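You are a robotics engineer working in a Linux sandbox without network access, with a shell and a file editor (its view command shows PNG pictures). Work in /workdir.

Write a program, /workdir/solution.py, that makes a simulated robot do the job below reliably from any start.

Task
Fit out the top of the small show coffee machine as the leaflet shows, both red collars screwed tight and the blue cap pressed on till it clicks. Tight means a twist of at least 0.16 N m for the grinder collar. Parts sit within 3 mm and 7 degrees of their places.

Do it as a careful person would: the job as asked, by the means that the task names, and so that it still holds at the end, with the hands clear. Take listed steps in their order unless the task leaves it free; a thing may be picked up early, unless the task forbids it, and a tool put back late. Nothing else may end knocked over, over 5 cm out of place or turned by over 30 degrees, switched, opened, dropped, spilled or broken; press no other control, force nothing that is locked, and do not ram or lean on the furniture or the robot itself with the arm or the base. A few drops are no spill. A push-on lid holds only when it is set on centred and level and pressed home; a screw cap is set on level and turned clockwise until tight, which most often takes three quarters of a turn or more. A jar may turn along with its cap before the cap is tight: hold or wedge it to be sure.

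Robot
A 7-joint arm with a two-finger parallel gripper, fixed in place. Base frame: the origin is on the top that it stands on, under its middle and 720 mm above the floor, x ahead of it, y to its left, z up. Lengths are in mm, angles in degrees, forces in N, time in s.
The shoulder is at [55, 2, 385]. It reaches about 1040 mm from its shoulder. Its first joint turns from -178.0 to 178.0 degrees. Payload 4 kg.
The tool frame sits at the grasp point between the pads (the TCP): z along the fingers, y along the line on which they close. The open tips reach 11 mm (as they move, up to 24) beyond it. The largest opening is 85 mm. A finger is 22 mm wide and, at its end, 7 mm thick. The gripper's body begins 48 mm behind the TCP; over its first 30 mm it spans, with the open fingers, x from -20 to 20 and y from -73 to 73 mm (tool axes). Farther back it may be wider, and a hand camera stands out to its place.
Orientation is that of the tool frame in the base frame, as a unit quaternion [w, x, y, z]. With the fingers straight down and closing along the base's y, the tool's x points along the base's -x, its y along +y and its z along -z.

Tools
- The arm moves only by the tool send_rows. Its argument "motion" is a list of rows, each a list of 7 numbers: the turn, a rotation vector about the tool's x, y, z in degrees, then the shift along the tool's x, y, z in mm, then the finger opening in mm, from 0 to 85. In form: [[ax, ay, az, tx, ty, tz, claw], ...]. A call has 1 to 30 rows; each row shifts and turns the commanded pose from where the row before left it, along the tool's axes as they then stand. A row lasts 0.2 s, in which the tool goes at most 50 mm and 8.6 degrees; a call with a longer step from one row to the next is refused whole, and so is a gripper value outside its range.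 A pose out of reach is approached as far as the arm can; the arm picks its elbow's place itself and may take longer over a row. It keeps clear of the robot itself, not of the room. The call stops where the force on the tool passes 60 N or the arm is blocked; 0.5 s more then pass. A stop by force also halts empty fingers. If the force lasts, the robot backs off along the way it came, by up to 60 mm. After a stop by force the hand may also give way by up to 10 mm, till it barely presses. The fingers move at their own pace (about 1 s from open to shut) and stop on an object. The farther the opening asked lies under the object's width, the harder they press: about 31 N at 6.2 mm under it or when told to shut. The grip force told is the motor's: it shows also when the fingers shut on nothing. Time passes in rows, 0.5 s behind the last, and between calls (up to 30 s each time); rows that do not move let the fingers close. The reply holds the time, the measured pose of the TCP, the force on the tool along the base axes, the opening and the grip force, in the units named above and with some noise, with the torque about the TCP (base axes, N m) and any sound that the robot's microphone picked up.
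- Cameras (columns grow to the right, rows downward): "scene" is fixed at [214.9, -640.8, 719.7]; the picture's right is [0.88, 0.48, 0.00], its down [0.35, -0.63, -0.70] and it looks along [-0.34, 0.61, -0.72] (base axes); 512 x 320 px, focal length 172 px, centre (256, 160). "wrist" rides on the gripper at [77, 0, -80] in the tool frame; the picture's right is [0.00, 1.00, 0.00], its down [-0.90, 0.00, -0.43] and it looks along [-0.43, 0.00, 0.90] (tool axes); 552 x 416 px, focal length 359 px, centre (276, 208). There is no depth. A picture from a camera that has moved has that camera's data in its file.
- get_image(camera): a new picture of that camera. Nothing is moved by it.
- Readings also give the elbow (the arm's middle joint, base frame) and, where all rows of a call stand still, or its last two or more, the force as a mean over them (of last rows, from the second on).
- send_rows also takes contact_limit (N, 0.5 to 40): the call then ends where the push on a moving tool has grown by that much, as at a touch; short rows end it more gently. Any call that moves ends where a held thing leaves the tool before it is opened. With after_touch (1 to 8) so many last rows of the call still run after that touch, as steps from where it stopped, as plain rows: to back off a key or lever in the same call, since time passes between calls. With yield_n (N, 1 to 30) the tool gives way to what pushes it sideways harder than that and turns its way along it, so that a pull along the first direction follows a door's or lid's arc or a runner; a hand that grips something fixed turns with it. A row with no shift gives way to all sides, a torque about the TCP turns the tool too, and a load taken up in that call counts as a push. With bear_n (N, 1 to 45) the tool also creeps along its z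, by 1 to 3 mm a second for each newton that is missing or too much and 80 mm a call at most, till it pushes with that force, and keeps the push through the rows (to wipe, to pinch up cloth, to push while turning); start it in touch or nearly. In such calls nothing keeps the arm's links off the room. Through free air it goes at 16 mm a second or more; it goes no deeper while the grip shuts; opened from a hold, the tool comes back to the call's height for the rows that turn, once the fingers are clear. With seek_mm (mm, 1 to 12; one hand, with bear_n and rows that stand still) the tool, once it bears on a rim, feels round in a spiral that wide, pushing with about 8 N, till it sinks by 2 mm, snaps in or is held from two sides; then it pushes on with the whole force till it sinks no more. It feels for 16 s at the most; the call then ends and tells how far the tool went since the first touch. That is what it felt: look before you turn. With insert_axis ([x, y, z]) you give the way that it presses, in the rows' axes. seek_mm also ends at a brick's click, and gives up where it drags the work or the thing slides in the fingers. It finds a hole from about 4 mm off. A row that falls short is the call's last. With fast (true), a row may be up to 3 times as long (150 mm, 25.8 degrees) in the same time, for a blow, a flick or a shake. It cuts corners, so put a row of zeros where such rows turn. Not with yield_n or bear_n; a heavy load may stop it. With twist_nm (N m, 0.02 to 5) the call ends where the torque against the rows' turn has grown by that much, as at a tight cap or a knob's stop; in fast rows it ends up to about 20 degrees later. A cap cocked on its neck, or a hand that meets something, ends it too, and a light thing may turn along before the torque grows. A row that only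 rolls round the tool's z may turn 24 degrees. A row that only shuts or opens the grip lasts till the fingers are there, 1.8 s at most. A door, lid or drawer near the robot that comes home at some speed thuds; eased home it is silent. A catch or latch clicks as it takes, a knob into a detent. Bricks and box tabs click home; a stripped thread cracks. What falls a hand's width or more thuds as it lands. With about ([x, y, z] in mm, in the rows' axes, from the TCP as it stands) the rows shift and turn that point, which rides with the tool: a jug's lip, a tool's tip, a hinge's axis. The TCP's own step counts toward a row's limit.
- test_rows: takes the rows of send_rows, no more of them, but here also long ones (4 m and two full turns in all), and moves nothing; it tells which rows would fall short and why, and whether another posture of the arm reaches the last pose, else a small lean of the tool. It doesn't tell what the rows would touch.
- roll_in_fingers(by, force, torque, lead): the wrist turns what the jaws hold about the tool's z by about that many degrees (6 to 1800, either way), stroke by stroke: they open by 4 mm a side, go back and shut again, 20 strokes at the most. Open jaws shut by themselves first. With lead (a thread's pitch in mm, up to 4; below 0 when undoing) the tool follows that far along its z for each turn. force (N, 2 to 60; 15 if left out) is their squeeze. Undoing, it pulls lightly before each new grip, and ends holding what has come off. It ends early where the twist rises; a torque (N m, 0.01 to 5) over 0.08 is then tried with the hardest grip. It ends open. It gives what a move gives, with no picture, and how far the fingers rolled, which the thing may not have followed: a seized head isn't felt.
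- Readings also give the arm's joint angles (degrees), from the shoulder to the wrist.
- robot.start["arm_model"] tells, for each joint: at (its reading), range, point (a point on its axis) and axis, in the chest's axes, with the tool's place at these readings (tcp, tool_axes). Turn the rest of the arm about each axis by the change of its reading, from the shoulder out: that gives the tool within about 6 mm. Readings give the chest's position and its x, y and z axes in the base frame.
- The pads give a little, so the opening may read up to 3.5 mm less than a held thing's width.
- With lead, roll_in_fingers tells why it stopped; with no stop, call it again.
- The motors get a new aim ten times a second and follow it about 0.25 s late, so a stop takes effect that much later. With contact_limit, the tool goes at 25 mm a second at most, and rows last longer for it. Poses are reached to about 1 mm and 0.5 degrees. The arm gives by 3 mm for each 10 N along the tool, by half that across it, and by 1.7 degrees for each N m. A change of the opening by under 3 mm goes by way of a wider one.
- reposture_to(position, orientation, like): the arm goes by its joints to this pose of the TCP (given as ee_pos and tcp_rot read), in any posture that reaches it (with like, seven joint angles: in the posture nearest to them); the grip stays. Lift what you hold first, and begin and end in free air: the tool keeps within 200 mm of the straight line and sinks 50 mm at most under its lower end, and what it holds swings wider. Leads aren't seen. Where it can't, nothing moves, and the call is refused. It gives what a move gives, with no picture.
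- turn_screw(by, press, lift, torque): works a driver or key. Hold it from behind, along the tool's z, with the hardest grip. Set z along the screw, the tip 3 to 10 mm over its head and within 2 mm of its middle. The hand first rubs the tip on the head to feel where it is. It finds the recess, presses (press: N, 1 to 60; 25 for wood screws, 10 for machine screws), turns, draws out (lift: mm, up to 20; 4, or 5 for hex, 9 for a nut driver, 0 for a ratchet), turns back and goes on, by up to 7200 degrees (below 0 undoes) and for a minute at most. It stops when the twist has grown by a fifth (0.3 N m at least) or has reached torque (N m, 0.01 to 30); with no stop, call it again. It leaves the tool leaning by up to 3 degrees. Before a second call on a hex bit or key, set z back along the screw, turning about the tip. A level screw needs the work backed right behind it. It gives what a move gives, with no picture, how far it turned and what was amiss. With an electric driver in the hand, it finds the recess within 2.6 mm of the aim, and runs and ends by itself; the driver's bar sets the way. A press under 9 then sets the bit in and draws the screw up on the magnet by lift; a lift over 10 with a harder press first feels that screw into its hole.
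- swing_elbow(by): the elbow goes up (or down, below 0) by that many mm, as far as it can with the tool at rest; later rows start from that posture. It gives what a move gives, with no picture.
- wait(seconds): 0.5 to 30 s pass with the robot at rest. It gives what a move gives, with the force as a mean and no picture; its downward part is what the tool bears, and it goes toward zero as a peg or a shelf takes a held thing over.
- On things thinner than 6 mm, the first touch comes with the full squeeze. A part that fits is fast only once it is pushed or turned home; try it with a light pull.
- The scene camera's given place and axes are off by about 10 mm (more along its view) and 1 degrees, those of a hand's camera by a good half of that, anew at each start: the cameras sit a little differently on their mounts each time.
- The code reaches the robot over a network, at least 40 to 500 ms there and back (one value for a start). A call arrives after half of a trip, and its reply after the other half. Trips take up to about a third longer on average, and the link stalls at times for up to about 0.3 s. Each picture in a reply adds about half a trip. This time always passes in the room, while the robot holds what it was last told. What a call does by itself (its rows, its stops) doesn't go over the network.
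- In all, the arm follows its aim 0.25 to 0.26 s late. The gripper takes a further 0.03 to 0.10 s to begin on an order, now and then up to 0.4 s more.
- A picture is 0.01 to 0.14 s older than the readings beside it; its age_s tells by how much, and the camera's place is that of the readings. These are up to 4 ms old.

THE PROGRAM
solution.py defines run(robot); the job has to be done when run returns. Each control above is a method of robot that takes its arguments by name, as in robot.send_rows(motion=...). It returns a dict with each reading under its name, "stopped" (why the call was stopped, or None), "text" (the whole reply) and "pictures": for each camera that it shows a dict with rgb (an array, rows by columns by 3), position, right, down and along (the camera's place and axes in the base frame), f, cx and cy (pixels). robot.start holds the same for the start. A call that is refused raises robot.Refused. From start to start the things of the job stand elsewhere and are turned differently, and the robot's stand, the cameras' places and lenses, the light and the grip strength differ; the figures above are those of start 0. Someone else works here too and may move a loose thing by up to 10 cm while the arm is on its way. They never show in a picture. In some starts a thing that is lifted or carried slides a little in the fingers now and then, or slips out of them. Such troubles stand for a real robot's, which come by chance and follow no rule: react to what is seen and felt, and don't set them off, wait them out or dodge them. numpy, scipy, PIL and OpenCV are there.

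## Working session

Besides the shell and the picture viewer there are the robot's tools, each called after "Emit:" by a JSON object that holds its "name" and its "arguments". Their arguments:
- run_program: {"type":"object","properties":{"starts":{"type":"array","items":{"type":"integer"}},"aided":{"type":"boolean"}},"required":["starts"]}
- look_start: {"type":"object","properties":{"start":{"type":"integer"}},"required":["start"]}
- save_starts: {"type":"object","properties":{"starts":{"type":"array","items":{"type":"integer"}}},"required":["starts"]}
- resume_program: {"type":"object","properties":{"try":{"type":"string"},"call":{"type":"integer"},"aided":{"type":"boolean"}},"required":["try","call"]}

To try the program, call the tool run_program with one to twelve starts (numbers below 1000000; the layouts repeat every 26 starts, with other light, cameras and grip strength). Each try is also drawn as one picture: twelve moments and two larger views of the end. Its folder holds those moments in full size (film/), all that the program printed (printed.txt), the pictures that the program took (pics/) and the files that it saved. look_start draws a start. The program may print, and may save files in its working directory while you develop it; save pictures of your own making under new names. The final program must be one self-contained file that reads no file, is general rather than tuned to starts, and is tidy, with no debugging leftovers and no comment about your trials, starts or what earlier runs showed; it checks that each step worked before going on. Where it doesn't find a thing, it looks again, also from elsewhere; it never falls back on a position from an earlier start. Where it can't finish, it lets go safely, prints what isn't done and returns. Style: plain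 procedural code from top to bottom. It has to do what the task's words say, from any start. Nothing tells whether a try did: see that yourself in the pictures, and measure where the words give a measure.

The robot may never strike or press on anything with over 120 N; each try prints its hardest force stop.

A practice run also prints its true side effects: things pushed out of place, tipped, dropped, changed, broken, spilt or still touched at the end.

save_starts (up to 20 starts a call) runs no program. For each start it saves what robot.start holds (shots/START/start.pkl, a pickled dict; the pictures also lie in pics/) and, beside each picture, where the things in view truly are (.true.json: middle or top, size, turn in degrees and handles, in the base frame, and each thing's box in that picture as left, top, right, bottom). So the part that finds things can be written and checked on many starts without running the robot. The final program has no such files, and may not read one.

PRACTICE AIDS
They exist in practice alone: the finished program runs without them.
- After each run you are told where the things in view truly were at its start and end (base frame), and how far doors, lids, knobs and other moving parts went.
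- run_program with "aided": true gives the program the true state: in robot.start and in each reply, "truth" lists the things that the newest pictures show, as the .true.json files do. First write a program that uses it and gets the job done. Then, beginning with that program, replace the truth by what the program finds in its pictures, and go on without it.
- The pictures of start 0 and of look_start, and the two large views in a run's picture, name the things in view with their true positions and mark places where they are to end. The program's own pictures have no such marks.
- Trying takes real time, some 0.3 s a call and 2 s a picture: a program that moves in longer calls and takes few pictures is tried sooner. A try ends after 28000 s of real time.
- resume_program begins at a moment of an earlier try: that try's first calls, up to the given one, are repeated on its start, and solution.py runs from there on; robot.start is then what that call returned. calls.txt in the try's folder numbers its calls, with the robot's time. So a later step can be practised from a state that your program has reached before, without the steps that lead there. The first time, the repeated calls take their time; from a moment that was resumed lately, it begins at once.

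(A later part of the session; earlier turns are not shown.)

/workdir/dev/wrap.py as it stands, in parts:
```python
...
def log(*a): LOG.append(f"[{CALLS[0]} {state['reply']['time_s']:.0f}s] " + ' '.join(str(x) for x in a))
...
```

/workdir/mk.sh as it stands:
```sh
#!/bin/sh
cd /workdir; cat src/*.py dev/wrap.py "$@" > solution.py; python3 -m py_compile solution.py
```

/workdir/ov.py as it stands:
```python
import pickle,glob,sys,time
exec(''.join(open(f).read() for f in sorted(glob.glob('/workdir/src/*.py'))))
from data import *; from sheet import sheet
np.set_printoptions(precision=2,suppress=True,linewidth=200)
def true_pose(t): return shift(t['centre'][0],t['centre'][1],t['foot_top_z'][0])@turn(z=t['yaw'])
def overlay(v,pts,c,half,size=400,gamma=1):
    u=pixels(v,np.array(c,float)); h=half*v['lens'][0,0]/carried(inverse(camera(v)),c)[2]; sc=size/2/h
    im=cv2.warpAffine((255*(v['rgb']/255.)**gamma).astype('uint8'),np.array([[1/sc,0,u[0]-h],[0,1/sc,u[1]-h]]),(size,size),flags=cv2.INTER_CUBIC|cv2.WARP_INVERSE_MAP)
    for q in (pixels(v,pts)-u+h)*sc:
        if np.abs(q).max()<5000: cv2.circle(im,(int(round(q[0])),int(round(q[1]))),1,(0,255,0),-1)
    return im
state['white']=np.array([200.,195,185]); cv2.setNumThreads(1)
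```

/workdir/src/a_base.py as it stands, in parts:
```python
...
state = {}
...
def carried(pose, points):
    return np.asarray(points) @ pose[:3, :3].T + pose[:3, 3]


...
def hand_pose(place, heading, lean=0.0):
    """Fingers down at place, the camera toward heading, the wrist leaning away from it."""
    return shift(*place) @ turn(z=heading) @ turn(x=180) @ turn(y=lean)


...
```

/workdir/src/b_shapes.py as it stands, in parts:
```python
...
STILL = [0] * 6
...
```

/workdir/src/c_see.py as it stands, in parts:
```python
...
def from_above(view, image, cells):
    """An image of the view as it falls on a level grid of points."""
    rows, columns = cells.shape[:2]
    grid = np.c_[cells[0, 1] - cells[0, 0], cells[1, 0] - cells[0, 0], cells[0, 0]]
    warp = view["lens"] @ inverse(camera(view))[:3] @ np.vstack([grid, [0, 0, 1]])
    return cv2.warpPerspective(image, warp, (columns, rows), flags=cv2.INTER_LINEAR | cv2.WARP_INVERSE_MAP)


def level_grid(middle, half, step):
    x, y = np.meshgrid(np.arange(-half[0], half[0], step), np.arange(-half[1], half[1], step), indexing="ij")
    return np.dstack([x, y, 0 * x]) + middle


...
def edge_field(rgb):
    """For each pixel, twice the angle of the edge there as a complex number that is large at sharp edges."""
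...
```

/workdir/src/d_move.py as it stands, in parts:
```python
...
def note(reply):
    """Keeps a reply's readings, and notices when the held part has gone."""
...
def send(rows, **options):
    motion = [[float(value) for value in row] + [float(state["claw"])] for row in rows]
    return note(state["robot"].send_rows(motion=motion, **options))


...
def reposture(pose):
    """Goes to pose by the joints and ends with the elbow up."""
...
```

View /workdir/runs/015_start0/film.png

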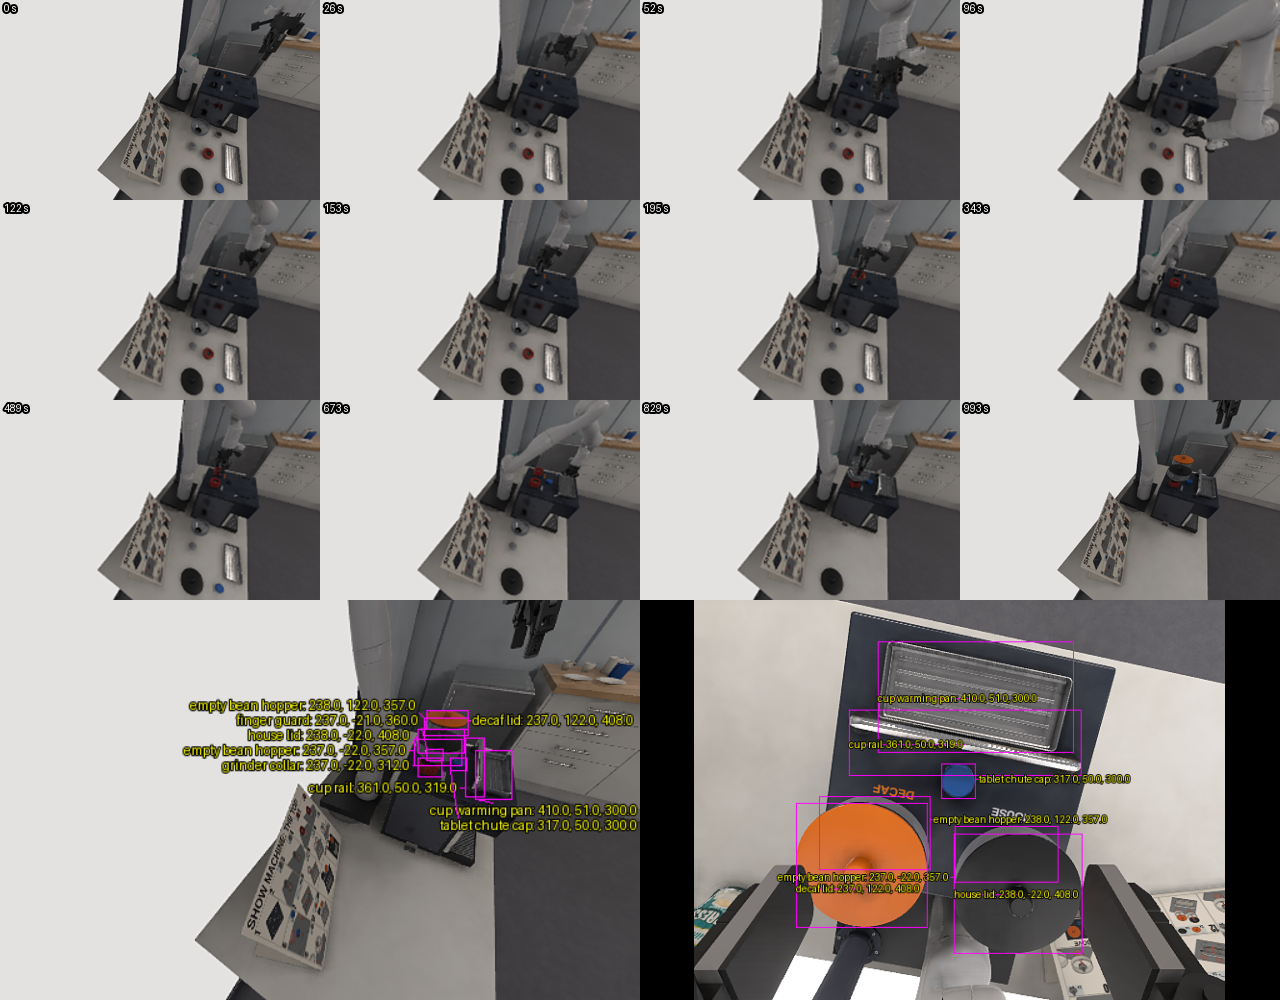

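```bash
cd /workdir && cat runs/015_start0/printed.txt; grep -v '^   \.' runs/015_start0/log.txt | grep -v ' place ' | cut -c1-230; du -sh runs/015_start0; grep -c repo runs/015_start0/log.txt
```

```text
[16 28s] machine [327.2  50.5   0. ] [0.0, 0.0, 0.07]
[36 61s] survey [('orange lid', 323, 636, 1.02), ('collar', 344, -318, 0.99), ('collar', 170, 276, 0.98), ('cap', 430, -455, 1.06), ('black lid', 299, -491, 0.99), ('hopper', 182, 410, 0.73), ('hopper', 252, -197, 0.73), ('pan', 4
[38 72s] plan burr ([-0.26, 0.31, -0.91], 58, array([26.1, 19.5]))
[55 93s] hold burr w 39.2 assumed [ 383.7 -155.5   12. ] seen [ 383.8 -154.2   11.8] tilt [0.3 0.7] [('ring burr', [384.0, -155.0, 12.0], 0, 101.0)]
[59 104s] hold burr w 39.2 assumed [238.1 -22.  361.5] seen [237.8 -21.6 361.2] tilt [0.2 0.3] [('ring burr', [238.0, -22.0, 362.0], 0, 151.0)]
[70 117s] SITS burr True [237.3 -21.7 302. ] [('ring burr', [237.0, -21.0, 302.0], 0, 153.0)]
[72 122s] plan burr ([-0.11, -0.09, -0.99], 58, array([33.5, 20.7]))
[90 142s] hold burr w 38.7 assumed [386.  270.8  12. ] seen [385.5 270.3  11.5] tilt [0.3 0.5] [('ring burr', [386.0, 270.0, 12.0], 0, -114.0)]
[93 149s] hold burr w 38.7 assumed [236.4 122.3 362.6] seen [236.3 123.  362.6] tilt [0.4 0.6] [('ring burr', [236.0, 122.0, 362.0], 1, -115.0)]
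[104 162s] SITS burr True [237.1 122.3 302. ] [('ring burr', [237.0, 123.0, 302.0], 0, -115.0)]
[106 168s] plan collar ([-0.0, -0.0, -1.0], 76, array([39.7, 35. ]))
[123 187s] hold collar w 57.5 assumed [ 345.2 -317.3   16. ] seen [ 345.3 -316.5   14.9] tilt [0.  0.7] [('grinder collar', [345.0, -317.0, 16.0], 0, 100.0)]
[126 195s] hold collar w 57.5 assumed [237.8 -21.2 370.2] seen [237.4 -20.8 370. ] tilt [0.3 0.7] [('grinder collar', [237.0, -21.0, 371.0], 0, 141.0)]
[151 331s] SITS collar True [237.3 -21.7 312. ] [('grinder collar', [237.0, -22.0, 312.0], 0, 141.0), ('ring burr', [237.0, -21.0, 302.0], 0, 153.0)]
[153 336s] plan collar ([0.0, -0.0, -1.0], 76, array([40. , 14.3]))
[171 356s] hold collar w 57.7 assumed [168.7 276.5  16. ] seen [168.5 275.8  15.1] tilt [0.  0.7] [('grinder collar', [169.0, 276.0, 16.0], 0, 140.0)]
[174 363s] hold collar w 57.7 assumed [237.3 122.2 372.4] seen [237.2 122.2 371.4] tilt [0.3 0.6] [('grinder collar', [237.0, 122.0, 372.0], 0, 100.0)]
[203 496s] SITS collar True [237.1 122.3 312. ] [('grinder collar', [237.0, 122.0, 312.0], 0, 101.0), ('ring burr', [237.0, 123.0, 302.0], 0, -115.0)]
[206 504s] plan cap ([-0.0, -0.0, -1.0], 56, array([23.8, 26.7]))
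[223 523s] hold cap w 37.5 assumed [ 430.9 -455.5    9.5] seen [ 430.8 -454.6    8.6] tilt [0.3 0.3] [('tablet chute cap', [431.0, -455.0, 10.0], 0, 115.0)]
[227 534s] hold cap w 37.5 assumed [317.4  50.5 359.7] seen [317.3  50.8 360. ] tilt [0.4 0.9] [('tablet chute cap', [317.0, 50.0, 360.0], 1, -175.0)]
[248 561s] SITS cap True [317.2  50.4 300. ] [('tablet chute cap', [317.0, 50.0, 300.0], 0, -175.0)]
[250 566s] plan pan ([-0.0, -0.0, -1.0], 85, array([40., 35.]))
[268 585s] hold pan w 80.0 assumed [ 479.2 -292.7   10. ] seen [ 478.1 -292.9    8.7] tilt [0.4 4.5] [('cup warming pan', [479.0, -294.0, 10.0], 0, 97.0)]
[272 596s] hold pan w 80.0 assumed [408.9  50.1 359.1] seen [409.8  50.2 359.5] tilt [0.2 1.2] [('cup warming pan', [409.0, 51.0, 359.0], 0, -89.0)]
[324 651s] SITS pan False [409.4  50.6 300. ] [('cup warming pan', [410.0, 51.0, 300.0], 0, -90.0)]
[326 656s] plan rail ([0.0, -0.0, -1.0], 34, array([40., 35.]))
[338 670s] hold rail w 11.5 assumed [481.  399.1  29. ] seen [480.3 393.9  27.4] tilt [ 0.2 13.4] [('cup rail', [481.0, 398.0, 29.0], 1, 89.0)]
[342 679s] hold rail w 11.5 assumed [361.4  50.6 378.4] seen [361.9  49.6 378.1] tilt [0.1 2.9] [('cup rail', [361.0, 49.0, 378.0], 1, 90.0)]
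[353 693s] SITS rail True [361.2  50.5 319. ] [('cup rail', [361.0, 50.0, 319.0], 0, 90.0)]
[355 698s] plan hopper ([-0.0, -0.0, -1.0], 22, array([40. , 25.3]))
[369 714s] hold hopper w 3.8 assumed [ 253. -197.   43.] seen [ 252.2 -196.8   41.7] tilt [0.  0.4] [('empty bean hopper', [251.0, -198.0, 43.0], 0, 77.0)]
[373 722s] hold hopper w 3.8 assumed [236.5 -22.8 416.4] seen [236.  -23.5 415.4] tilt [0.1 0.5] [('empty bean hopper', [235.0, -24.0, 417.0], 0, 107.0)]
[384 736s] SITS hopper True [237.3 -21.7 357. ] [('empty bean hopper', [236.0, -22.0, 357.0], 0, 107.0)]
[387 743s] plan hopper ([0.0, -0.0, -1.0], 22, array([40., 35.]))
[401 758s] hold hopper w 4.5 assumed [183.1 410.1  43.1] seen [184.6 409.6  43.5] tilt [0.1 1.8] [('empty bean hopper', [184.0, 411.0, 43.0], 0, 156.0)]
[405 768s] hold hopper w 4.5 assumed [237.5 122.3 416. ] seen [236.7 121.4 415.6] tilt [0.1 0.8] [('empty bean hopper', [239.0, 122.0, 416.0], 0, 116.0)]
[416 782s] SITS hopper True [237.1 122.3 357. ] [('empty bean hopper', [238.0, 122.0, 357.0], 0, 116.0)]
[418 787s] plan guard ([-0.0, -0.0, -1.0], 34, array([40., 21.]))
[435 806s] hold guard w 13.4 assumed [ 249.5 -319.    28. ] seen [ 250.2 -318.4   28.1] tilt [0.4 3. ] [('finger guard', [250.0, -319.0, 28.0], 0, -158.0)]
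[441 819s] hold guard w 13.4 assumed [236.1 -22.1 421.2] seen [237.3 -21.4 421.3] tilt [0.1 1.6] [('finger guard', [236.0, -22.0, 421.0], 0, -98.0)]
[452 832s] SITS guard True [237.3 -21.7 360. ] [('finger guard', [237.0, -21.0, 360.0], 0, -98.0), ('empty bean hopper', [237.0, -22.0, 357.0], 0, 107.0)]
[454 838s] plan guard ([0.07, 0.12, -0.99], 34, array([40. , 21.6]))
[472 856s] hold guard w 13.6 assumed [316.3 381.2  28. ] seen [316.2 381.6  29.6] tilt [0.  4.3] [('finger guard', [316.0, 381.0, 28.0], 0, 139.0)]
[477 868s] hold guard w 13.6 assumed [237.  121.4 419.5] seen [237.2 121.9 420.5] tilt [0.3 2.9] [('finger guard', [237.0, 121.0, 420.0], 0, 119.0)]
[488 882s] SITS guard True [237.1 122.3 360. ] [('finger guard', [238.0, 122.0, 360.0], 0, 119.0), ('empty bean hopper', [238.0, 122.0, 357.0], 0, 116.0)]
[491 891s] plan black lid ([-0.0, -0.0, -1.0], 42, array([40. , 19.2]))
[508 909s] hold black lid w 21.8 assumed [ 300.5 -491.1   15. ] seen [ 301.3 -490.7   15.1] tilt [0.2 0.3] [('house lid', [301.0, -491.0, 15.0], 0, -81.0)]
[512 920s] hold black lid w 21.8 assumed [237.2 -21.7 466.8] seen [237.7 -21.5 467. ] tilt [0.4 0.2] [('house lid', [237.0, -22.0, 467.0], 0, -21.0)]
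[523 933s] SITS black lid True [237.3 -21.7 408. ] [('house lid', [238.0, -22.0, 408.0], 0, -21.0)]
[526 943s] plan orange lid ([0.38, 0.14, -0.91], 42, array([40. , 18.3]))
[540 959s] hold orange lid w 22.0 assumed [322.6 636.8  15. ] seen [322.9 636.9  15.2] tilt [0.  0.7] [('decaf lid', [322.0, 637.0, 15.0], 0, -93.0)]
[545 974s] hold orange lid w 22.0 assumed [237.5 122.4 468.3] seen [237.8 122.6 469.1] tilt [0.2 1. ] [('decaf lid', [237.0, 122.0, 468.0], 0, -43.0)]
[556 987s] SITS orange lid True [237.1 122.3 408. ] [('decaf lid', [237.0, 122.0, 408.0], 0, -43.0)]
[559 993s] cpu 22.403494288
55M	runs/015_start0
4
```

```bash
cd /workdir && cat > lg.sh <<'E'
#!/bin/sh
# lg.sh run from to
awk -v a=$2 -v b=$3 '{n=$1; gsub(/[^0-9]/,"",n); if(n!="")c=n+0; if(c>=a&&c<=b)print}' /workdir/runs/$1/log.txt | sed -E "s/ q\[[^]]*\]/${4:+&}/; s/ +/ /g; s/\{'contact_limit': ([0-9]+)\}/c\1/" | cut -c1-${W:-200}
E
chmod +x lg.sh; ./lg.sh 015_start0 127 150; ./lg.sh 015_start0 228 247; ./lg.sh 015_start0 273 323 | grep -E 'lower|release'
```

```text
 .127 198s fit/seat/move send4 c6 p[237.6 -21.6 346.2] F[-0.4 -0.1 -0.5] tz0.03 w57.5 
 .128 198s fit/seat/settle/move send1 p[237.8 -21.5 337.1] F[-0.4 -0.5 0.2] tz0.01 w57.5 
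 .129 199s fit/seat/settle/move send1 p[237.9 -21.5 336.3] F[ 0.3 -0.2 -0.9] tz-0.01 w57.5 
 .130 200s fit/seat/settle/move send1 p[237.7 -21.5 336. ] F[ 0.4 0.7 -0.6] tz-0.01 w57.5 
 .131 201s fit/seat/settle/move send1 p[237.7 -21.5 336.9] F[0.3 0.9 0.1] tz0.03 w57.5 
 .132 203s fit/seat/lower/move send10 c6 p[237.2 -21.8 331.2] F[-0.4 0.2 1. ] tz0.03 w57.5 stopped in row 7: the force on the tool changed by as much as was asked; the commanded pose now lies on the r
 .133 204s _run_code/fit/release/set_fingers send1 p[237.2 -21.8 331.1] F[ 0.1 0.1 -0.8] tz0.0 w72.3 
 .134 206s fit/release/move send4 p[237.2 -22.5 356.3] F[ 0.3 -0.1 0.3] tz-0.01 w72.3 
 .135 207s fit/release/move send3 p[237.4 -22.7 406.6] F[ 1. -1.1 -0.2] tz-0.01 w72.3 
 .136 208s fit/tighten/hand_over/go_to/travel send2 p[236.7 -20.6 372.6] F[ 0. -0.4 -0.7] tz0.03 w74.2 
 .137 209s fit/tighten/hand_over/settle/move send2 p[237.7 -21.9 358.4] F[-0.8 -0.3 0.3] tz-0.01 w74.2 
 .138 210s fit/tighten/hand_over/settle/move send1 p[237.7 -21.8 358.6] F[-0.1 0.6 0.8] tz-0.03 w74.2 
 .139 211s fit/tighten/hand_over/settle/move send1 p[237.1 -22.5 357.7] F[ 0.3 -0.1 -0.8] tz-0.01 w74.2 
 .140 212s fit/tighten/hand_over/settle/move send1 p[237.5 -20.9 358.9] F[-0.2 -0.1 -0.4] tz0.0 w74.2 
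 .141 213s fit/tighten/hand_over/settle/move send1 p[237.2 -21.6 358. ] F[0.2 0.5 0.5] tz-0.02 w74.2 
 .142 214s fit/tighten/hand_over/move send5 c6 p[237.2 -21.8 332.6] F[ 0. 0.8 -0.2] tz0.01 w74.2 
 .143 215s fit/tighten/settle/move send1 p[237.2 -21.9 333.9] F[-0.6 -0.3 -0.4] tz0.0 w74.2 
 .144 216s fit/tighten/settle/move send1 p[237.1 -21.8 333. ] F[ 0. -0.5 0.7] tz0.04 w74.2 
 .145 283s _run_module_as_main/_run_code/fit/tighten roll0 {'by': 1800, 'force': 30, 'torque': 0.3, 'lead': 2} p[237.2 -22.3 329. ] F[ 0.5 -0.5 0.1] tz-0.03 w72.0 
 .146 324s _run_module_as_main/_run_code/fit/tighten roll0 {'by': 1800, 'force': 30, 'torque': 0.3, 'lead': 2} p[237.3 -21.4 328.4] F[ 0.9 0.1 -0.3] tz-0.02 w72.0 the twist at the wrist rose to the to
 .147 326s _run_code/fit/tighten/set_fingers send1 p[237.3 -21.4 328.5] F[-0.3 0.5 0.8] tz0.0 w58.0 
 .148 327s _run_module_as_main/_run_code/fit/tighten send4 p[237.3 -21.4 328.5] F[-0.1 0. -0.1] tz0.31 w58.0 
 .149 328s _run_code/fit/tighten/set_fingers send1 p[237.3 -21.4 328.5] F[ 0.7 -0.9 1.2] tz0.0 w74.1 
 .150 331s fit/tighten/move send8 p[236.9 -21.4 404.4] F[ 0.8 0. -0.7] tz-0.01 w74.1 
 .228 536s fit/seat/move send4 c6 p[316.5 49.9 336.4] F[0.3 0.3 0.7] tz0.02 w37.5 
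 .229 537s fit/seat/settle/move send1 p[316.9 49.7 327. ] F[-0.5 0.5 0.1] tz0.02 w37.5 
 .230 538s fit/seat/settle/move send1 p[316.8 49.6 327.3] F[-0.1 -0.5 0.1] tz-0.02 w37.5 
 .231 539s fit/seat/settle/move send1 p[317.3 51.2 326.4] F[-0.7 -0.7 0.7] tz-0.02 w37.5 
 .232 540s fit/seat/settle/move send1 p[316.4 49.9 327.1] F[-0.3 -0.2 0.2] tz-0.03 w37.5 
 .233 541s fit/seat/settle/move send1 p[317.3 50.7 326.7] F[-0.3 0.5 -1.3] tz-0.01 w37.5 
 .234 544s fit/seat/lower/move send9 c6 p[317. 50.5 317.1] F[ 0.4 -0.3 1.1] tz-0.03 w37.5 stopped in row 9: the force on the tool changed by as much as was asked; the commanded pose now lies on the ro
 .235 545s _run_code/fit/release/set_fingers send1 p[316.9 50.5 317. ] F[-0.4 -0.3 0.3] tz-0.01 w51.3 
 .236 546s fit/release/move send4 p[317.2 50.9 342.3] F[-0.3 -0.1 0.2] tz0.02 w51.3 
 .237 547s fit/release/move send3 p[316.8 50.3 392.2] F[-0.4 -1.3 0.3] tz0.02 w51.3 
 .238 549s fit/press_home/hand_over/go_to/travel send1 p[316.7 50.4 372.1] F[-0.8 0.3 0. ] tz-0.02 w0.1 
 .239 550s fit/press_home/hand_over/settle/move send2 p[317.9 50.8 358.8] F[ 0.6 -0.2 -0.1] tz0.01 w0.1 
 .240 551s fit/press_home/hand_over/settle/move send1 p[316.9 50.6 359. ] F[ 0.7 -0.5 0. ] tz0.0 w0.1 
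 .241 552s fit/press_home/hand_over/settle/move send1 p[317.9 50.1 358.8] F[ 0.2 0.2 -0.4] tz0.03 w0.1 
 .242 552s fit/press_home/hand_over/settle/move send1 p[317.4 50.1 358.8] F[ 0.3 -0.1 0.4] tz0.0 w0.1 
 .243 553s fit/press_home/hand_over/settle/move send1 p[317.4 50.8 358.8] F[0.1 0.6 0.6] tz-0.01 w0.1 
 .244 555s fit/press_home/hand_over/move send6 c6 p[317.2 51.2 334.3] F[ 0.3 -0.8 1.4] tz0.01 w0.1 stopped in row 6: the force on the tool changed by as much as was asked; the commanded pose now lies 
 .245 558s _run_code/fit/press_home/press send8 {'bear_n': 20} p[317. 51.2 332.9] F[-5.2 -1.2 20.3] tz0.01 w0.1 snap 
 .246 560s fit/press_home/move send7 p[316.5 50.6 386. ] F[-0.4 0.2 -0.4] tz0.02 w0.1 
 .247 561s _run_code/fit/press_home/set_fingers send1 p[316.5 50.6 385.9] F[-0.1 0.1 0. ] tz-0.01 w60.0 
 .279 605s fit/seat/lower/move send8 c6 p[409.4 50.8 308.4] F[0. 0.1 0.4] tz0.04 w80.0 stopped in row 8: the force on the tool changed by as much as was asked; the commanded pose now lies on the row's
 .285 611s fit/seat/lower/move send8 c6 p[410.4 50.5 311.7] F[-0.6 0.3 1.1] tz-0.05 w80.0 stopped in row 5: the force on the tool changed by as much as was asked; the commanded pose now lies on the ro
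 .292 618s fit/seat/lower/move send7 c6 p[410.6 51.3 312.1] F[0. 0.7 0.8] tz0.04 w80.0 stopped in row 5: the force on the tool changed by as much as was asked; the commanded pose now lies on the row's
 .299 625s fit/seat/lower/move send7 c6 p[408.9 50.6 308.6] F[ 0.9 -1.8 -1.4] tz0.09 w80.0 stopped in row 7: the force on the tool changed by as much as was asked; the commanded pose now lies on the r
 .306 632s fit/seat/lower/move send8 c6 p[407.4 50.8 311.4] F[-0.4 -0.7 1. ] tz-0.08 w80.0 stopped in row 5: the force on the tool changed by as much as was asked; the commanded pose now lies on the r
 .313 639s fit/seat/lower/move send7 c6 p[408.9 49.2 310.2] F[ 0.3 -0.2 0.4] tz0.0 w80.0 stopped in row 6: the force on the tool changed by as much as was asked; the commanded pose now lies on the row
 .320 646s fit/seat/lower/move send7 c6 p[409.6 49.2 305.7] F[-0.5 0.4 2.4] tz0.02 w80.0 
 .321 648s _run_code/fit/release/set_fingers send1 p[409.5 49.3 305.6] F[-0.9 0.1 0.2] tz0.0 w85.0 
 .322 649s fit/release/move send4 p[408.9 49. 328.2] F[-0.4 -0.4 0.7] tz-0.02 w85.0 
 .323 651s fit/release/move send3 p[408.8 49.4 378.9] F[ 0.7 0.2 -0.6] tz-0.01 w85.0 
```

Emit:
{"name": "run_program", "arguments": {"starts": [1,2,4,6,7,8], "aided": true}}

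```text
start 1: the program ran to its end; ended at 433 s after 383 calls; force stops 0; side effects: top collar house is still touched; picture: runs/016_start1/film.png
truly, at the start (base frame, mm): cup warming pan middle [487.0, -330.0, 10.0], turned 96.0 degrees; cup rail middle [502.0, 224.0, 29.0], turned 87.0 degrees; ring burr middle [387.0, -293.0, 12.0], turned 67.0 degrees; empty bean hopper middle [253.0, -324.0, 43.0], turned -171.0 degrees; finger guard middle [319.0, -624.0, 28.0], turned 158.0 degrees; house lid middle [254.0, -509.0, 15.0], turned 175.0 degrees; ring burr middle [360.0, 185.0, 12.0], turned -85.0 degrees; empty bean hopper middle [243.0, 214.0, 43.0], turned -78.0 degrees; finger guard middle [426.0, 401.0, 28.0], turned 3.0 degrees; decaf lid middle [154.0, 381.0, 15.0], turned -132.0 degrees; tablet chute cap middle [434.0, -539.0, 10.0], turned -73.0 degrees; grinder collar middle [377.0, -423.0, 16.0], turned 73.0 degrees; grinder collar middle [386.0, 281.0, 16.0], turned 18.0 degrees
truly, at the end (base frame, mm): cup warming pan middle [487.0, -330.0, 10.0], turned 96.0 degrees; ring burr middle [237.0, -122.0, 302.0], turned 98.0 degrees; empty bean hopper middle [253.0, -324.0, 43.0], turned -171.0 degrees; finger guard middle [319.0, -624.0, 28.0], turned 158.0 degrees; house lid middle [254.0, -509.0, 15.0], turned 175.0 degrees; ring burr middle [236.0, 22.0, 302.0], turned -74.0 degrees; decaf lid middle [154.0, 381.0, 15.0], turned -132.0 degrees; tablet chute cap middle [434.0, -539.0, 10.0], turned -73.0 degrees; grinder collar middle [238.0, -122.0, 320.0], turned 94.0 degrees; leaflet middle [32.0, -423.0, 133.0], turned 102.0 degrees
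[383] house collar: the collar did not go into its seat

start 2: the program ran to its end; ended at 819 s after 520 calls; force stops 0; side effects: top tray is still touched; picture: runs/016_start2/film.png
truly, at the start (base frame, mm): cup warming pan middle [465.0, -253.0, 10.0], turned 88.0 degrees; cup rail middle [497.0, 382.0, 29.0], turned 92.0 degrees; ring burr middle [362.0, -156.0, 12.0], turned 153.0 degrees; empty bean hopper middle [246.0, -298.0, 43.0], turned 0.0 degrees; finger guard middle [275.0, -439.0, 28.0], turned 177.0 degrees; house lid middle [361.0, -550.0, 15.0], turned 14.0 degrees; ring burr middle [390.0, 406.0, 12.0], turned 4.0 degrees; empty bean hopper middle [193.0, 287.0, 43.0], turned -127.0 degrees; finger guard middle [391.0, 263.0, 28.0], turned 167.0 degrees; decaf lid middle [158.0, 582.0, 15.0], turned -115.0 degrees; tablet chute cap middle [473.0, -441.0, 10.0], turned 23.0 degrees; grinder collar middle [361.0, -304.0, 16.0], turned 86.0 degrees; grinder collar middle [324.0, 559.0, 16.0], turned 17.0 degrees
truly, at the end (base frame, mm): cup warming pan middle [413.0, 50.0, 311.0], turned -90.0 degrees; cup rail middle [497.0, 382.0, 29.0], turned 92.0 degrees; ring burr middle [237.0, -22.0, 302.0], turned -149.0 degrees; empty bean hopper middle [246.0, -298.0, 43.0], turned 0.0 degrees; house lid middle [361.0, -550.0, 15.0], turned 14.0 degrees; ring burr middle [237.0, 122.0, 302.0], turned -10.0 degrees; empty bean hopper middle [193.0, 287.0, 43.0], turned -127.0 degrees; finger guard middle [391.0, 263.0, 28.0], turned 167.0 degrees; decaf lid middle [158.0, 582.0, 15.0], turned -115.0 degrees; tablet chute cap middle [317.0, 50.0, 300.0], turned 83.0 degrees; grinder collar middle [237.0, -22.0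, 312.0], turned 96.0 degrees; grinder collar middle [237.0, 122.0, 312.0], turned -14.0 degrees
[86] decaf burr: the burr slipped out of the fingers
[520] warming pan: the pan did not go into its seat

start 4: the program ran to its end; ended at 546 s after 374 calls; force stops 0; side effects: top collar house is still touched; picture: runs/016_start4/film.png
truly, at the start (base frame, mm): cup warming pan middle [492.0, -200.0, 10.0], turned 92.0 degrees; cup rail middle [485.0, 391.0, 29.0], turned 103.0 degrees; ring burr middle [387.0, -86.0, 12.0], turned 158.0 degrees; empty bean hopper middle [272.0, -154.0, 43.0], turned 79.0 degrees; finger guard middle [238.0, -292.0, 28.0], turned -161.0 degrees; house lid middle [318.0, -428.0, 15.0], turned 89.0 degrees; ring burr middle [341.0, 312.0, 12.0], turned 151.0 degrees; finger guard middle [417.0, 634.0, 28.0], turned 155.0 degrees; tablet chute cap middle [455.0, -428.0, 10.0], turned -31.0 degrees; grinder collar middle [378.0, -306.0, 16.0], turned -165.0 degrees; grinder collar middle [324.0, 520.0, 16.0], turned 82.0 degrees
truly, at the end (base frame, mm): cup warming pan middle [492.0, -200.0, 10.0], turned 92.0 degrees; ring burr middle [237.0, 28.0, 302.0], turned -124.0 degrees; empty bean hopper middle [272.0, -154.0, 43.0], turned 79.0 degrees; finger guard middle [238.0, -292.0, 28.0], turned -161.0 degrees; house lid middle [318.0, -428.0, 15.0], turned 89.0 degrees; tablet chute cap middle [455.0, -428.0, 10.0], turned -31.0 degrees; grinder collar middle [240.0, 26.0, 321.0], turned -105.0 degrees
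[374] house collar: the collar did not go into its seat

start 6: the program ran to its end; ended at 980 s after 578 calls; force stops 0; side effects: top rail is still touched; picture: runs/016_start6/film.png
truly, at the start (base frame, mm): cup rail middle [479.0, 281.0, 29.0], turned -70.0 degrees; ring burr middle [517.0, 105.0, 12.0], turned -81.0 degrees; finger guard middle [387.0, -525.0, 28.0], turned 129.0 degrees; house lid middle [264.0, -458.0, 15.0], turned 14.0 degrees; ring burr middle [390.0, 462.0, 12.0], turned 34.0 degrees; empty bean hopper middle [117.0, 321.0, 43.0], turned -78.0 degrees; finger guard middle [243.0, 433.0, 28.0], turned 40.0 degrees; decaf lid middle [136.0, 557.0, 15.0], turned 164.0 degrees; grinder collar middle [344.0, 615.0, 16.0], turned 136.0 degrees
truly, at the end (base frame, mm): cup warming pan middle [410.0, 50.0, 300.0], turned -90.0 degrees; cup rail middle [364.0, 50.0, 333.0], turned -90.0 degrees; ring burr middle [237.0, -22.0, 302.0], turned -56.0 degrees; finger guard middle [387.0, -525.0, 28.0], turned 129.0 degrees; ring burr middle [237.0, 122.0, 302.0], turned 14.0 degrees; empty bean hopper middle [117.0, 321.0, 43.0], turned -78.0 degrees; finger guard middle [243.0, 433.0, 28.0], turned 40.0 degrees; decaf lid middle [136.0, 557.0, 15.0], turned 164.0 degrees; tablet chute cap middle [317.0, 50.0, 300.0], turned 152.0 degrees; grinder collar middle [237.0, -22.0, 312.0], turned 79.0 degrees; grinder collar middle [237.0, 122.0, 312.0], turned 105.0 degrees
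[578] cup rail: the rail did not go into its seat

start 7: the program ran to its end; ended at 810 s after 438 calls; force stops 0; side effects: none; picture: runs/016_start7/film.png
truly, at the start (base frame, mm): cup warming pan middle [478.0, -202.0, 10.0], turned -77.0 degrees; cup rail middle [469.0, 328.0, 29.0], turned -99.0 degrees; empty bean hopper middle [273.0, -253.0, 43.0], turned 78.0 degrees; ring burr middle [380.0, 279.0, 12.0], turned -8.0 degrees; empty bean hopper middle [150.0, 316.0, 43.0], turned 80.0 degrees; finger guard middle [337.0, 485.0, 28.0], turned -114.0 degrees; decaf lid middle [106.0, 560.0, 15.0], turned -15.0 degrees; grinder collar middle [500.0, -449.0, 16.0], turned 64.0 degrees; grinder collar middle [359.0, 391.0, 16.0], turned 4.0 degrees
truly, at the end (base frame, mm): cup warming pan middle [409.0, 51.0, 300.0], turned 90.0 degrees; cup rail middle [362.0, 50.0, 319.0], turned -90.0 degrees; empty bean hopper middle [237.0, -21.0, 357.0], turned 138.0 degrees; empty bean hopper middle [238.0, 122.0, 357.0], turned 39.0 degrees; finger guard middle [337.0, 485.0, 28.0], turned -114.0 degrees; decaf lid middle [106.0, 560.0, 15.0], turned -15.0 degrees; tablet chute cap middle [317.0, 50.0, 300.0], turned -17.0 degrees; grinder collar middle [237.0, -22.0, 312.0], turned 104.0 degrees; grinder collar middle [237.0, 122.0, 312.0], turned 73.0 degrees
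[424] house guard: the guard is no longer where it was
[434] house guard: there is no room to grip the guard
[437] house guard: there is no room to grip the guard

start 8: the program ran to its end; ended at 904 s after 484 calls; force stops 0; side effects: top plug is still touched; picture: runs/016_start8/film.png
truly, at the start (base frame, mm): cup warming pan middle [487.0, -252.0, 10.0], turned 95.0 degrees; cup rail middle [513.0, 370.0, 29.0], turned 86.0 degrees; ring burr middle [362.0, -140.0, 12.0], turned -103.0 degrees; empty bean hopper middle [266.0, -256.0, 43.0], turned 89.0 degrees; finger guard middle [385.0, -219.0, 28.0], turned 169.0 degrees; house lid middle [305.0, -546.0, 15.0], turned 149.0 degrees; tablet chute cap middle [503.0, -409.0, 10.0], turned 4.0 degrees; grinder collar middle [259.0, -391.0, 16.0], turned -132.0 degrees; grinder collar middle [338.0, 340.0, 16.0], turned -73.0 degrees
truly, at the end (base frame, mm): cup warming pan middle [487.0, -252.0, 10.0], turned 95.0 degrees; cup rail middle [513.0, 370.0, 29.0], turned 86.0 degrees; ring burr middle [237.0, -22.0, 302.0], turned -13.0 degrees; empty bean hopper middle [266.0, -256.0, 43.0], turned 89.0 degrees; finger guard middle [385.0, -219.0, 28.0], turned 169.0 degrees; house lid middle [305.0, -546.0, 15.0], turned 149.0 degrees; tablet chute cap middle [320.0, 48.0, 309.0], turned 65.0 degrees; grinder collar middle [237.0, -22.0, 312.0], turned -82.0 degrees; grinder collar middle [237.0, 122.0, 312.0], turned -84.0 degrees
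[484] blue cap: the cap did not go into its seat
```

```bash
cd /workdir; for s in 1 2 4 6 8; do echo == $s; grep -v '^   \.' runs/016_start$s/log.txt | grep -E 'machine'; grep -v '^   \.' runs/016_start$s/log.txt | grep -E 'plan|hold' | tail -3 | cut -c1-200; n=$(grep -n ' hold ' runs/016_start$s/log.txt | tail -1 | cut -d: -f1); tail -n +$n runs/016_start$s/log.txt | grep lower | head -9 | sed -E 's/.* p\[([^]]*)\].*/\1/' | tr '\n' ';'; echo; done; echo; W=260 ./lg.sh 016_start2 82 92;  W=260 ./lg.sh 016_start7 420 437 | grep -v '^ \.'
```

```text
== 1
[16 28s] machine [326.5 -50.5   0. ] [0.0, 0.0, 0.03]
[105 169s] plan collar ([-0.0, -0.0, -1.0], 76, array([31.3, 35. ]))
[120 186s] hold collar w 57.0 assumed [ 376.7 -423.5   16. ] seen [ 375.8 -423.    15.4] tilt [0.  0.5] [('grinder collar', [377.0, -423.0, 16.0], 0, 73.0)]
[123 195s] hold collar w 57.0 assumed [ 235.7 -122.4  370.4] seen [ 234.6 -122.6  364.4] tilt [0.2 1.1] [('grinder collar', [235.0, -122.0, 365.0], 0, 95.0)]
 237.2 -122.1  336.7; 237.6 -122.4  336.8; 237.7 -122.1  336.9; 237.2 -121.8  337. ; 236.7 -122.1  337. ; 237.  -122.5  337. ; 237.1 -122.5  336.9; 237.8 -122.2  336.9; 237.8 -121.8  337.1;
== 2
[16 28s] machine [327.   50.1   0. ] [0.0, 0.0, 0.15]
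[262 569s] plan pan ([-0.0, 0.0, -1.0], 85, array([40., 35.]))
[280 587s] hold pan w 80.4 assumed [ 464.5 -252.2   10. ] seen [ 462.9 -252.3    9.5] tilt [0.1 6.2] [('cup warming pan', [464.0, -253.0, 10.0], 0, 88.0)]
[284 598s] hold pan w 80.4 assumed [409.1  50.4 360.5] seen [410.9  50.5 361. ] tilt [0.4 2.8] [('cup warming pan', [409.0, 51.0, 360.0], 0, -89.0)]
409.5  50.6 311.7;409.9  51.1 311.9;410.   51.9 309.8;408.2  51.5 312.2;408.5  50.7 311.9;408.6  51.2 311.4;410.6  50.1 312.7;412.   50.7 312. ;411.5  52.  312.1;
== 4
[17 36s] machine [326.9 100.    0. ] [0.0, 0.0, -0.18]
[105 202s] plan collar ([-0.0, -0.0, -1.0], 76, array([31.2, 35. ]))
[120 224s] hold collar w 57.3 assumed [ 378.5 -305.5   16. ] seen [ 377.6 -304.8   14.9] tilt [0.2 0.6] [('grinder collar', [378.0, -305.0, 16.0], 0, -165.0)]
[124 236s] hold collar w 57.3 assumed [237.   28.1 371.7] seen [237.   28.1 368.4] tilt [0.2 0.4] [('grinder collar', [237.0, 28.0, 369.0], 1, -105.0)]
237.   28.2 333.2;237.4  28.2 333.3;237.1  28.3 333.5;236.7  28.4 333.7;234.6  28.1 335.6;235.2  27.7 335.6;235.6  27.5 335.1;240.   28.6 336.2;237.   28.1 335.6;
== 6
[16 28s] machine [327.3  50.2   0. ] [0.0, 0.0, 0.03]
[314 679s] plan rail ([0.0, 0.0, -1.0], 34, array([40. , 19.7]))
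[329 699s] hold rail w 12.2 assumed [479.1 281.3  29. ] seen [479.2 281.   20.4] tilt [0.2 1. ] [('cup rail', [479.0, 281.0, 29.0], 0, -70.0)]
[332 708s] hold rail w 12.2 assumed [360.1  48.6 378.4] seen [360.3  48.8 370.5] tilt [0.  0.5] [('cup rail', [360.0, 49.0, 376.0], 0, -90.0)]
361.3  49.5 354.6;362.8  50.1 354.9;362.2  50.9 355.1;361.9  50.4 354.9;361.2  50.  354.9;360.   50.2 360.5;362.8  49.2 363.6;364.2  50.2 355. ;363.3  50.9 355. ;
== 8
[16 33s] machine [327.3  49.7   0. ] [0.0, 0.0, -0.03]
[212 570s] plan cap ([-0.0, -0.0, -1.0], 56, array([21.6, 25.2]))
[225 588s] hold cap w 37.7 assumed [ 503.2 -409.7    9.5] seen [ 502.7 -408.8    7.9] tilt [0.3 0.3] [('tablet chute cap', [503.0, -409.0, 10.0], 0, 4.0)]
[229 600s] hold cap w 37.7 assumed [317.4  48.7 359.4] seen [317.1  48.1 356.2] tilt [0.4 0.6] [('tablet chute cap', [317.0, 48.0, 356.0], 1, 65.0)]
318.   50.7 320.3;318.6  50.1 320.4;318.4  51.2 320.5;317.7  50.9 320.4;315.6  50.  327.2;317.7  48.1 327. ;318.1  48.1 327.3;320.1  49.7 327. ;320.3  50.8 326.9;

 .82 126s fit/pick/settle/move send1 p[389.8 405.8 31.3] F[-0.1 0.1 0.8] tz0.02 w58.3 
 .83 127s _run_code/fit/pick/set_fingers send1 p[390. 405.8 31.5] F[ 0.3 -0.1 0.6] tz0.04 w39.6 
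[84 127s] hold burr w 39.6 assumed [390. 405.9 12. ] seen [389.7 405.9 11.5] tilt [0.2 0.3] [('ring burr', [390.0, 406.0, 12.0], 0, 4.0)]
 .85 130s fit/pick/move send9 p[389.7 406. 121.6] F[ 0.2 -0.4 0.2] tz0.01 w16.5 
 .86 131s fit/seat/bring_over/go_to/travel send20 p[390.7 408. 123.6] F[0.4 0.8 3. ] tz0.0 w0.0 stopped in row 1: the held thing left the tool; the commanded pose is now the measured one
!!TEXT "time_s: 130.6\nee_pos: [390.7, 408.0, 123.6]\ntcp_rot: [-0.003, 0.907, 0.42, 0.003]\nft_force: [0.4, 0.8, 3.0]\nwrist_torque: [-0.09, 0.08, 0.0]\nwidth: 0.0\ngrip_force: 27.8\njoint angles: [40.4, 49.6, -17.3, 89.6, 19.1, 43.1, -16.2]\nelbow: [306.0, 2
[86 131s] PRINT decaf burr: the burr slipped out of the fingers
 .87 132s _run_code/move send2 p[390.2 405.7 161.3] F[-0.2 0.5 -0.5] tz-0.01 w0.0 
 .88 135s fit/find/look_round/look_at/travel send15 p[360. 401.6 374.8] F[0.1 1. 0.6] tz0.02 w84.6 
 .90 140s fit/find/look_round/look_at/travel send20 p[379.4 378.4 375.3] F[-0.2 -0.1 1. ] tz0.01 w84.6 
 .92 142s fit/pick/look_at/travel send7 p[369.6 381.3 306.8] F[ 0.6 -0.4 0.6] tz-0.02 w84.6 
[424 779s] PRINT house guard: the guard is no longer where it was
[434 806s] place guard [336.8 486.1 28. ] [('finger guard', [337.0, 485.0, 28.0], 0, -114.0)]
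[434 806s] plan guard None
[434 806s] PRINT house guard: there is no room to grip the guard
[437 808s] place guard [336.9 485.9 28. ] [('finger guard', [337.0, 485.0, 28.0], 0, -114.0)]
[437 808s] plan guard None
[437 808s] PRINT house guard: there is no room to grip the guard
```

```bash
cd /workdir && grep -h 'survey \[' runs/016_start*/log.txt | sed -E 's/.*missing/missing/' | cut -c1-300; grep -h 'survey \[' runs/016_start7/log.txt | cut -c1-520; cat >> ov.py <<'E'
def load(run):
    d=pickle.load(open(f'/workdir/runs/{run}/views.pkl','rb')); state.update(d['state']); return d['views']
def full(v):
    if 'rgb' not in v:
        v['rgb']=cv2.imdecode(v['png'],1).astype('f4'); v['edges']=edge_field(v['rgb']); v['masks']={}
    return v
def show(ims,out,cols=3,scale=1):
    ims=[cv2.resize(np.uint8(i),None,fx=scale,fy=scale,interpolation=cv2.INTER_AREA) for i in ims]; ims+=[0*ims[0]]*(-len(ims)%cols)
    cv2.imwrite(out,np.vstack([np.hstack(ims[k:k+cols]) for k in range(0,len(ims),cols)])[...,::-1])
def lab(im,t):
    im=np.ascontiguousarray(np.uint8(im)); cv2.putText(im,str(t),(4,18),0,.6,(255,255,0),2); return im
E
cat > /tmp/a.py <<'E'
import sys; sys.path.insert(0,'/workdir')
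from ov import *
V=load('016_start2')
ims=[]
for v in V[1:8]:
    full(v); cells=level_grid(carried(state['machine'],[82,0,293]),(66,125),0.25)
    ims.append(255*(from_above(v,v['rgb'],cells)/255)**.6)
show([ims[0],ims[1],ims[6]],'pics/a.png',1)
H=[full(v) for v in V if v['held'] and v['held']['kind']=='pan']+[full(v) for v in load('016_start6') if v['held'] and v['held']['kind']=='rail']
show([v['rgb'] for v in H],'pics/b.png',2)
E
python3 /tmp/a.py
```

```text
missing [] clutter [([390.0, -240.0], [18.0, 30.0]), ([-46.0, 418.0], [124.0, 42.0]), ([44.0, -416.0], [302.0, 132.0])]
missing [] clutter [([-46.0, 530.0], [140.0, 42.0]), ([-72.0, 186.0], [16.0, 16.0]), ([36.0, -424.0], [294.0, 124.0])]
missing [] clutter [([104.0, 202.0], [16.0, 20.0]), ([-46.0, 590.0], [148.0, 42.0]), ([38.0, -388.0], [262.0, 126.0])]
missing [] clutter [([358.0, -482.0], [16.0, 18.0]), ([-44.0, 532.0], [142.0, 44.0]), ([50.0, -422.0], [296.0, 138.0])]
missing [] clutter [([324.0, 480.0], [22.0, 24.0]), ([-44.0, 534.0], [144.0, 44.0]), ([38.0, -466.0], [252.0, 126.0])]
missing [] clutter [([452.0, 246.0], [16.0, 24.0]), ([36.0, -708.0], [10.0, 20.0]), ([-44.0, 532.0], [142.0, 44.0]), ([42.0, -416.0], [286.0, 130.0])]
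[36 60s] survey [('orange lid', 106, 561, 1.01), ('collar', 500, -448, 1.02), ('collar', 359, 392, 0.99), ('cap', 382, -492, 1.1), ('black lid', 258, -438, 1.05), ('hopper', 271, -252, 0.76), ('hopper', 148, 318, 0.73), ('pan', 478, -204, 0.83), ('rail', 469, 330, 0.62), ('burr', 379, 281, 0.85), ('burr', 373, -412, 0.81), ('guard', 337, 487, 0.72), ('guard', -74, -288, 0.7)] missing [] clutter [([324.0, 480.0], [22.0, 24.0]), ([-44.0, 534.0], [144.0, 44.0]), ([38.0, -466.0], [252.0, 126.0])]
```

View /workdir/pics/a.png

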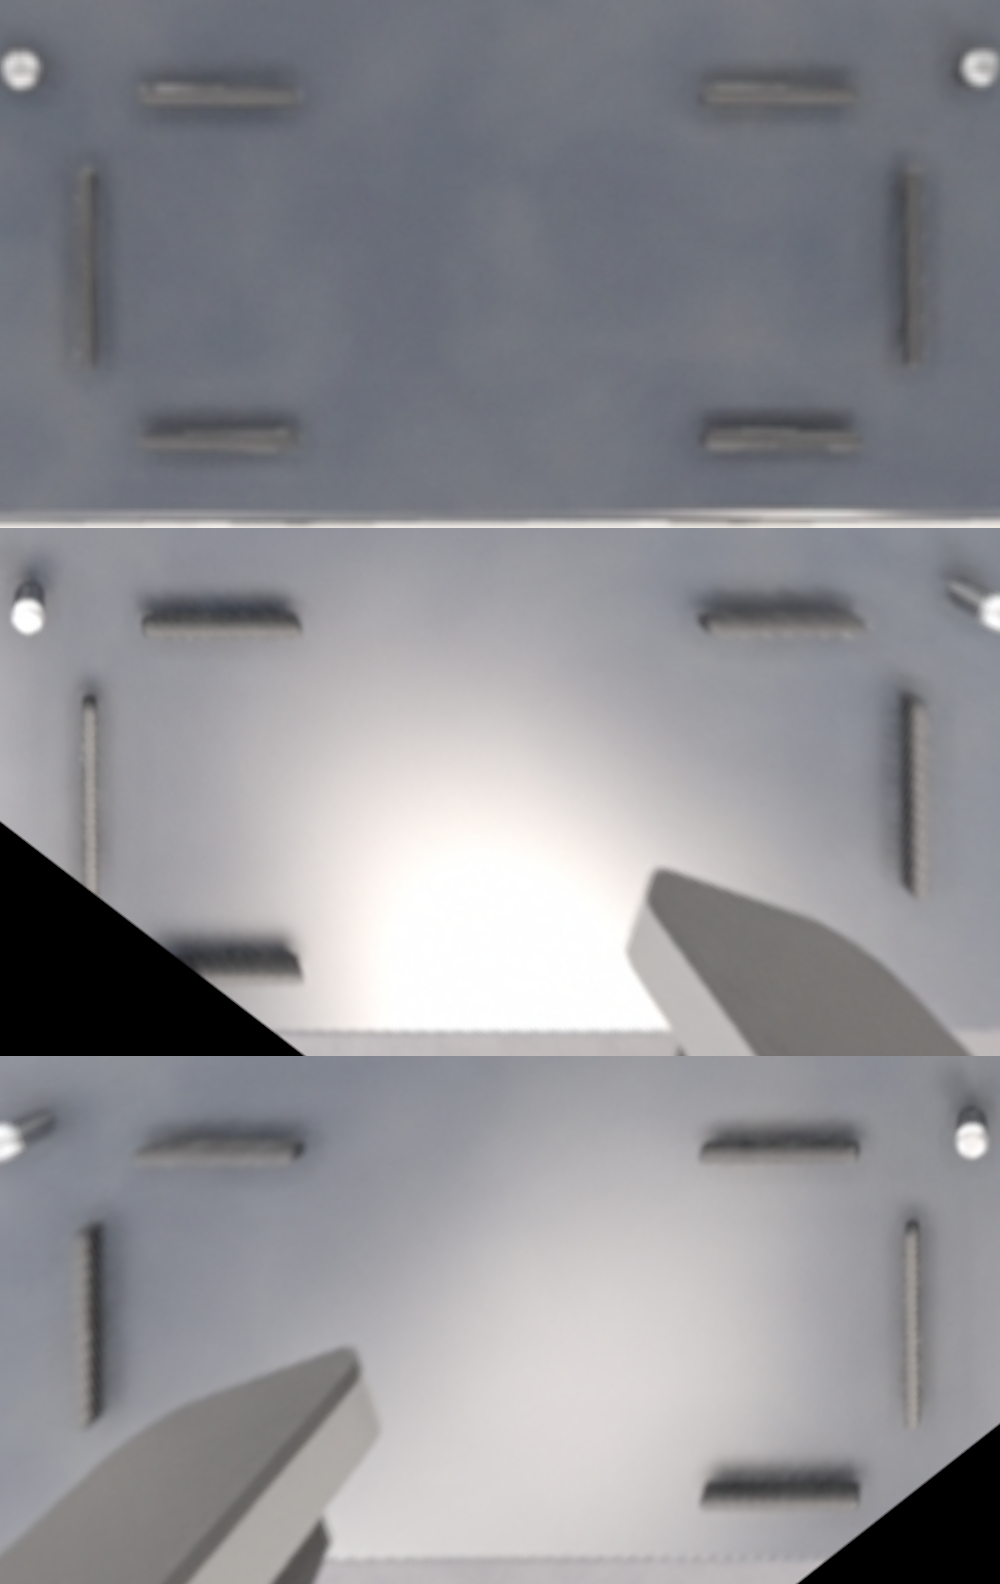

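View /workdir/pics/b.png

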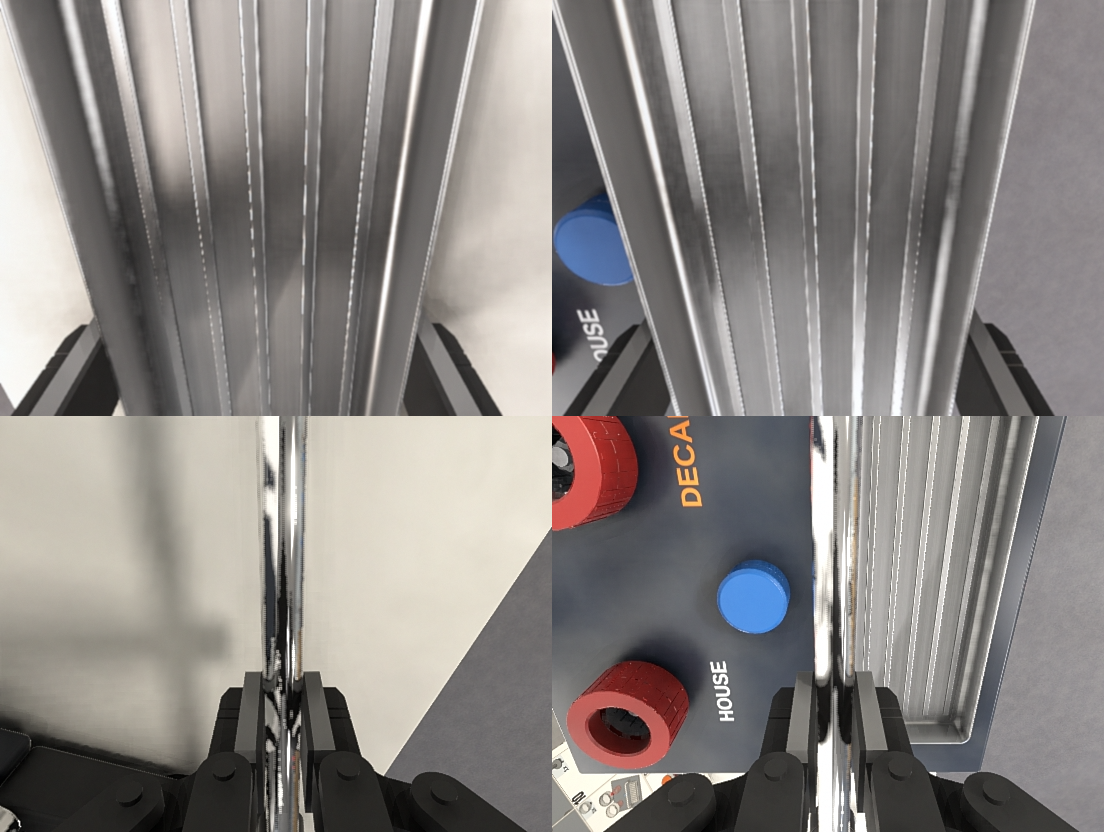

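```bash
cd /workdir && cat > dev/e1.py <<'E'
def _run(robot):
    state.update(robot=robot, claw=85, sounds="", mount_error=np.eye(4), held=None, lost_at=None, loose=[], fitted=[], clutter=[])
    note(robot.start); reposture(hand_pose((237,-22,420),0)); rng=np.random.default_rng(0); out=[]
    def go(tag,rows,**o):
        r=send(rows,**o); out.append((tag,rows,state['tool'].copy(),r['joint angles']))
    go('0',[STILL])
    for k in range(20): go('tiny',[[0,0,0,*rng.normal(0,.5,3)]])
    for k in range(20): go('tinyc',[[0,0,0,*rng.normal(0,.5,3)]],contact_limit=6)
    for k in range(20): go('tiny+still',[[0,0,0,*rng.normal(0,.5,3)]]+[STILL]*2)
    for k in range(20): go('updown',[[0,0,0,0,0,10*(-1)**k]])
    for k in range(20): go('updown8',[[0,0,0,0,0,1.25*(-1)**k]]*8)
    for k in range(20): go('updown8c',[[0,0,0,0,0,1.25*(-1)**k]]*8,contact_limit=6)
    for k in range(20): go('creep',[[0,0,0,0,0.2,0]])
    for k in range(10): go('eps',[[0,0,0,0,0,0.001]])
    pickle.dump(out,open('e1.pkl','wb'))
E
./mk.sh dev/e1.py
```

```text
(no output)
```

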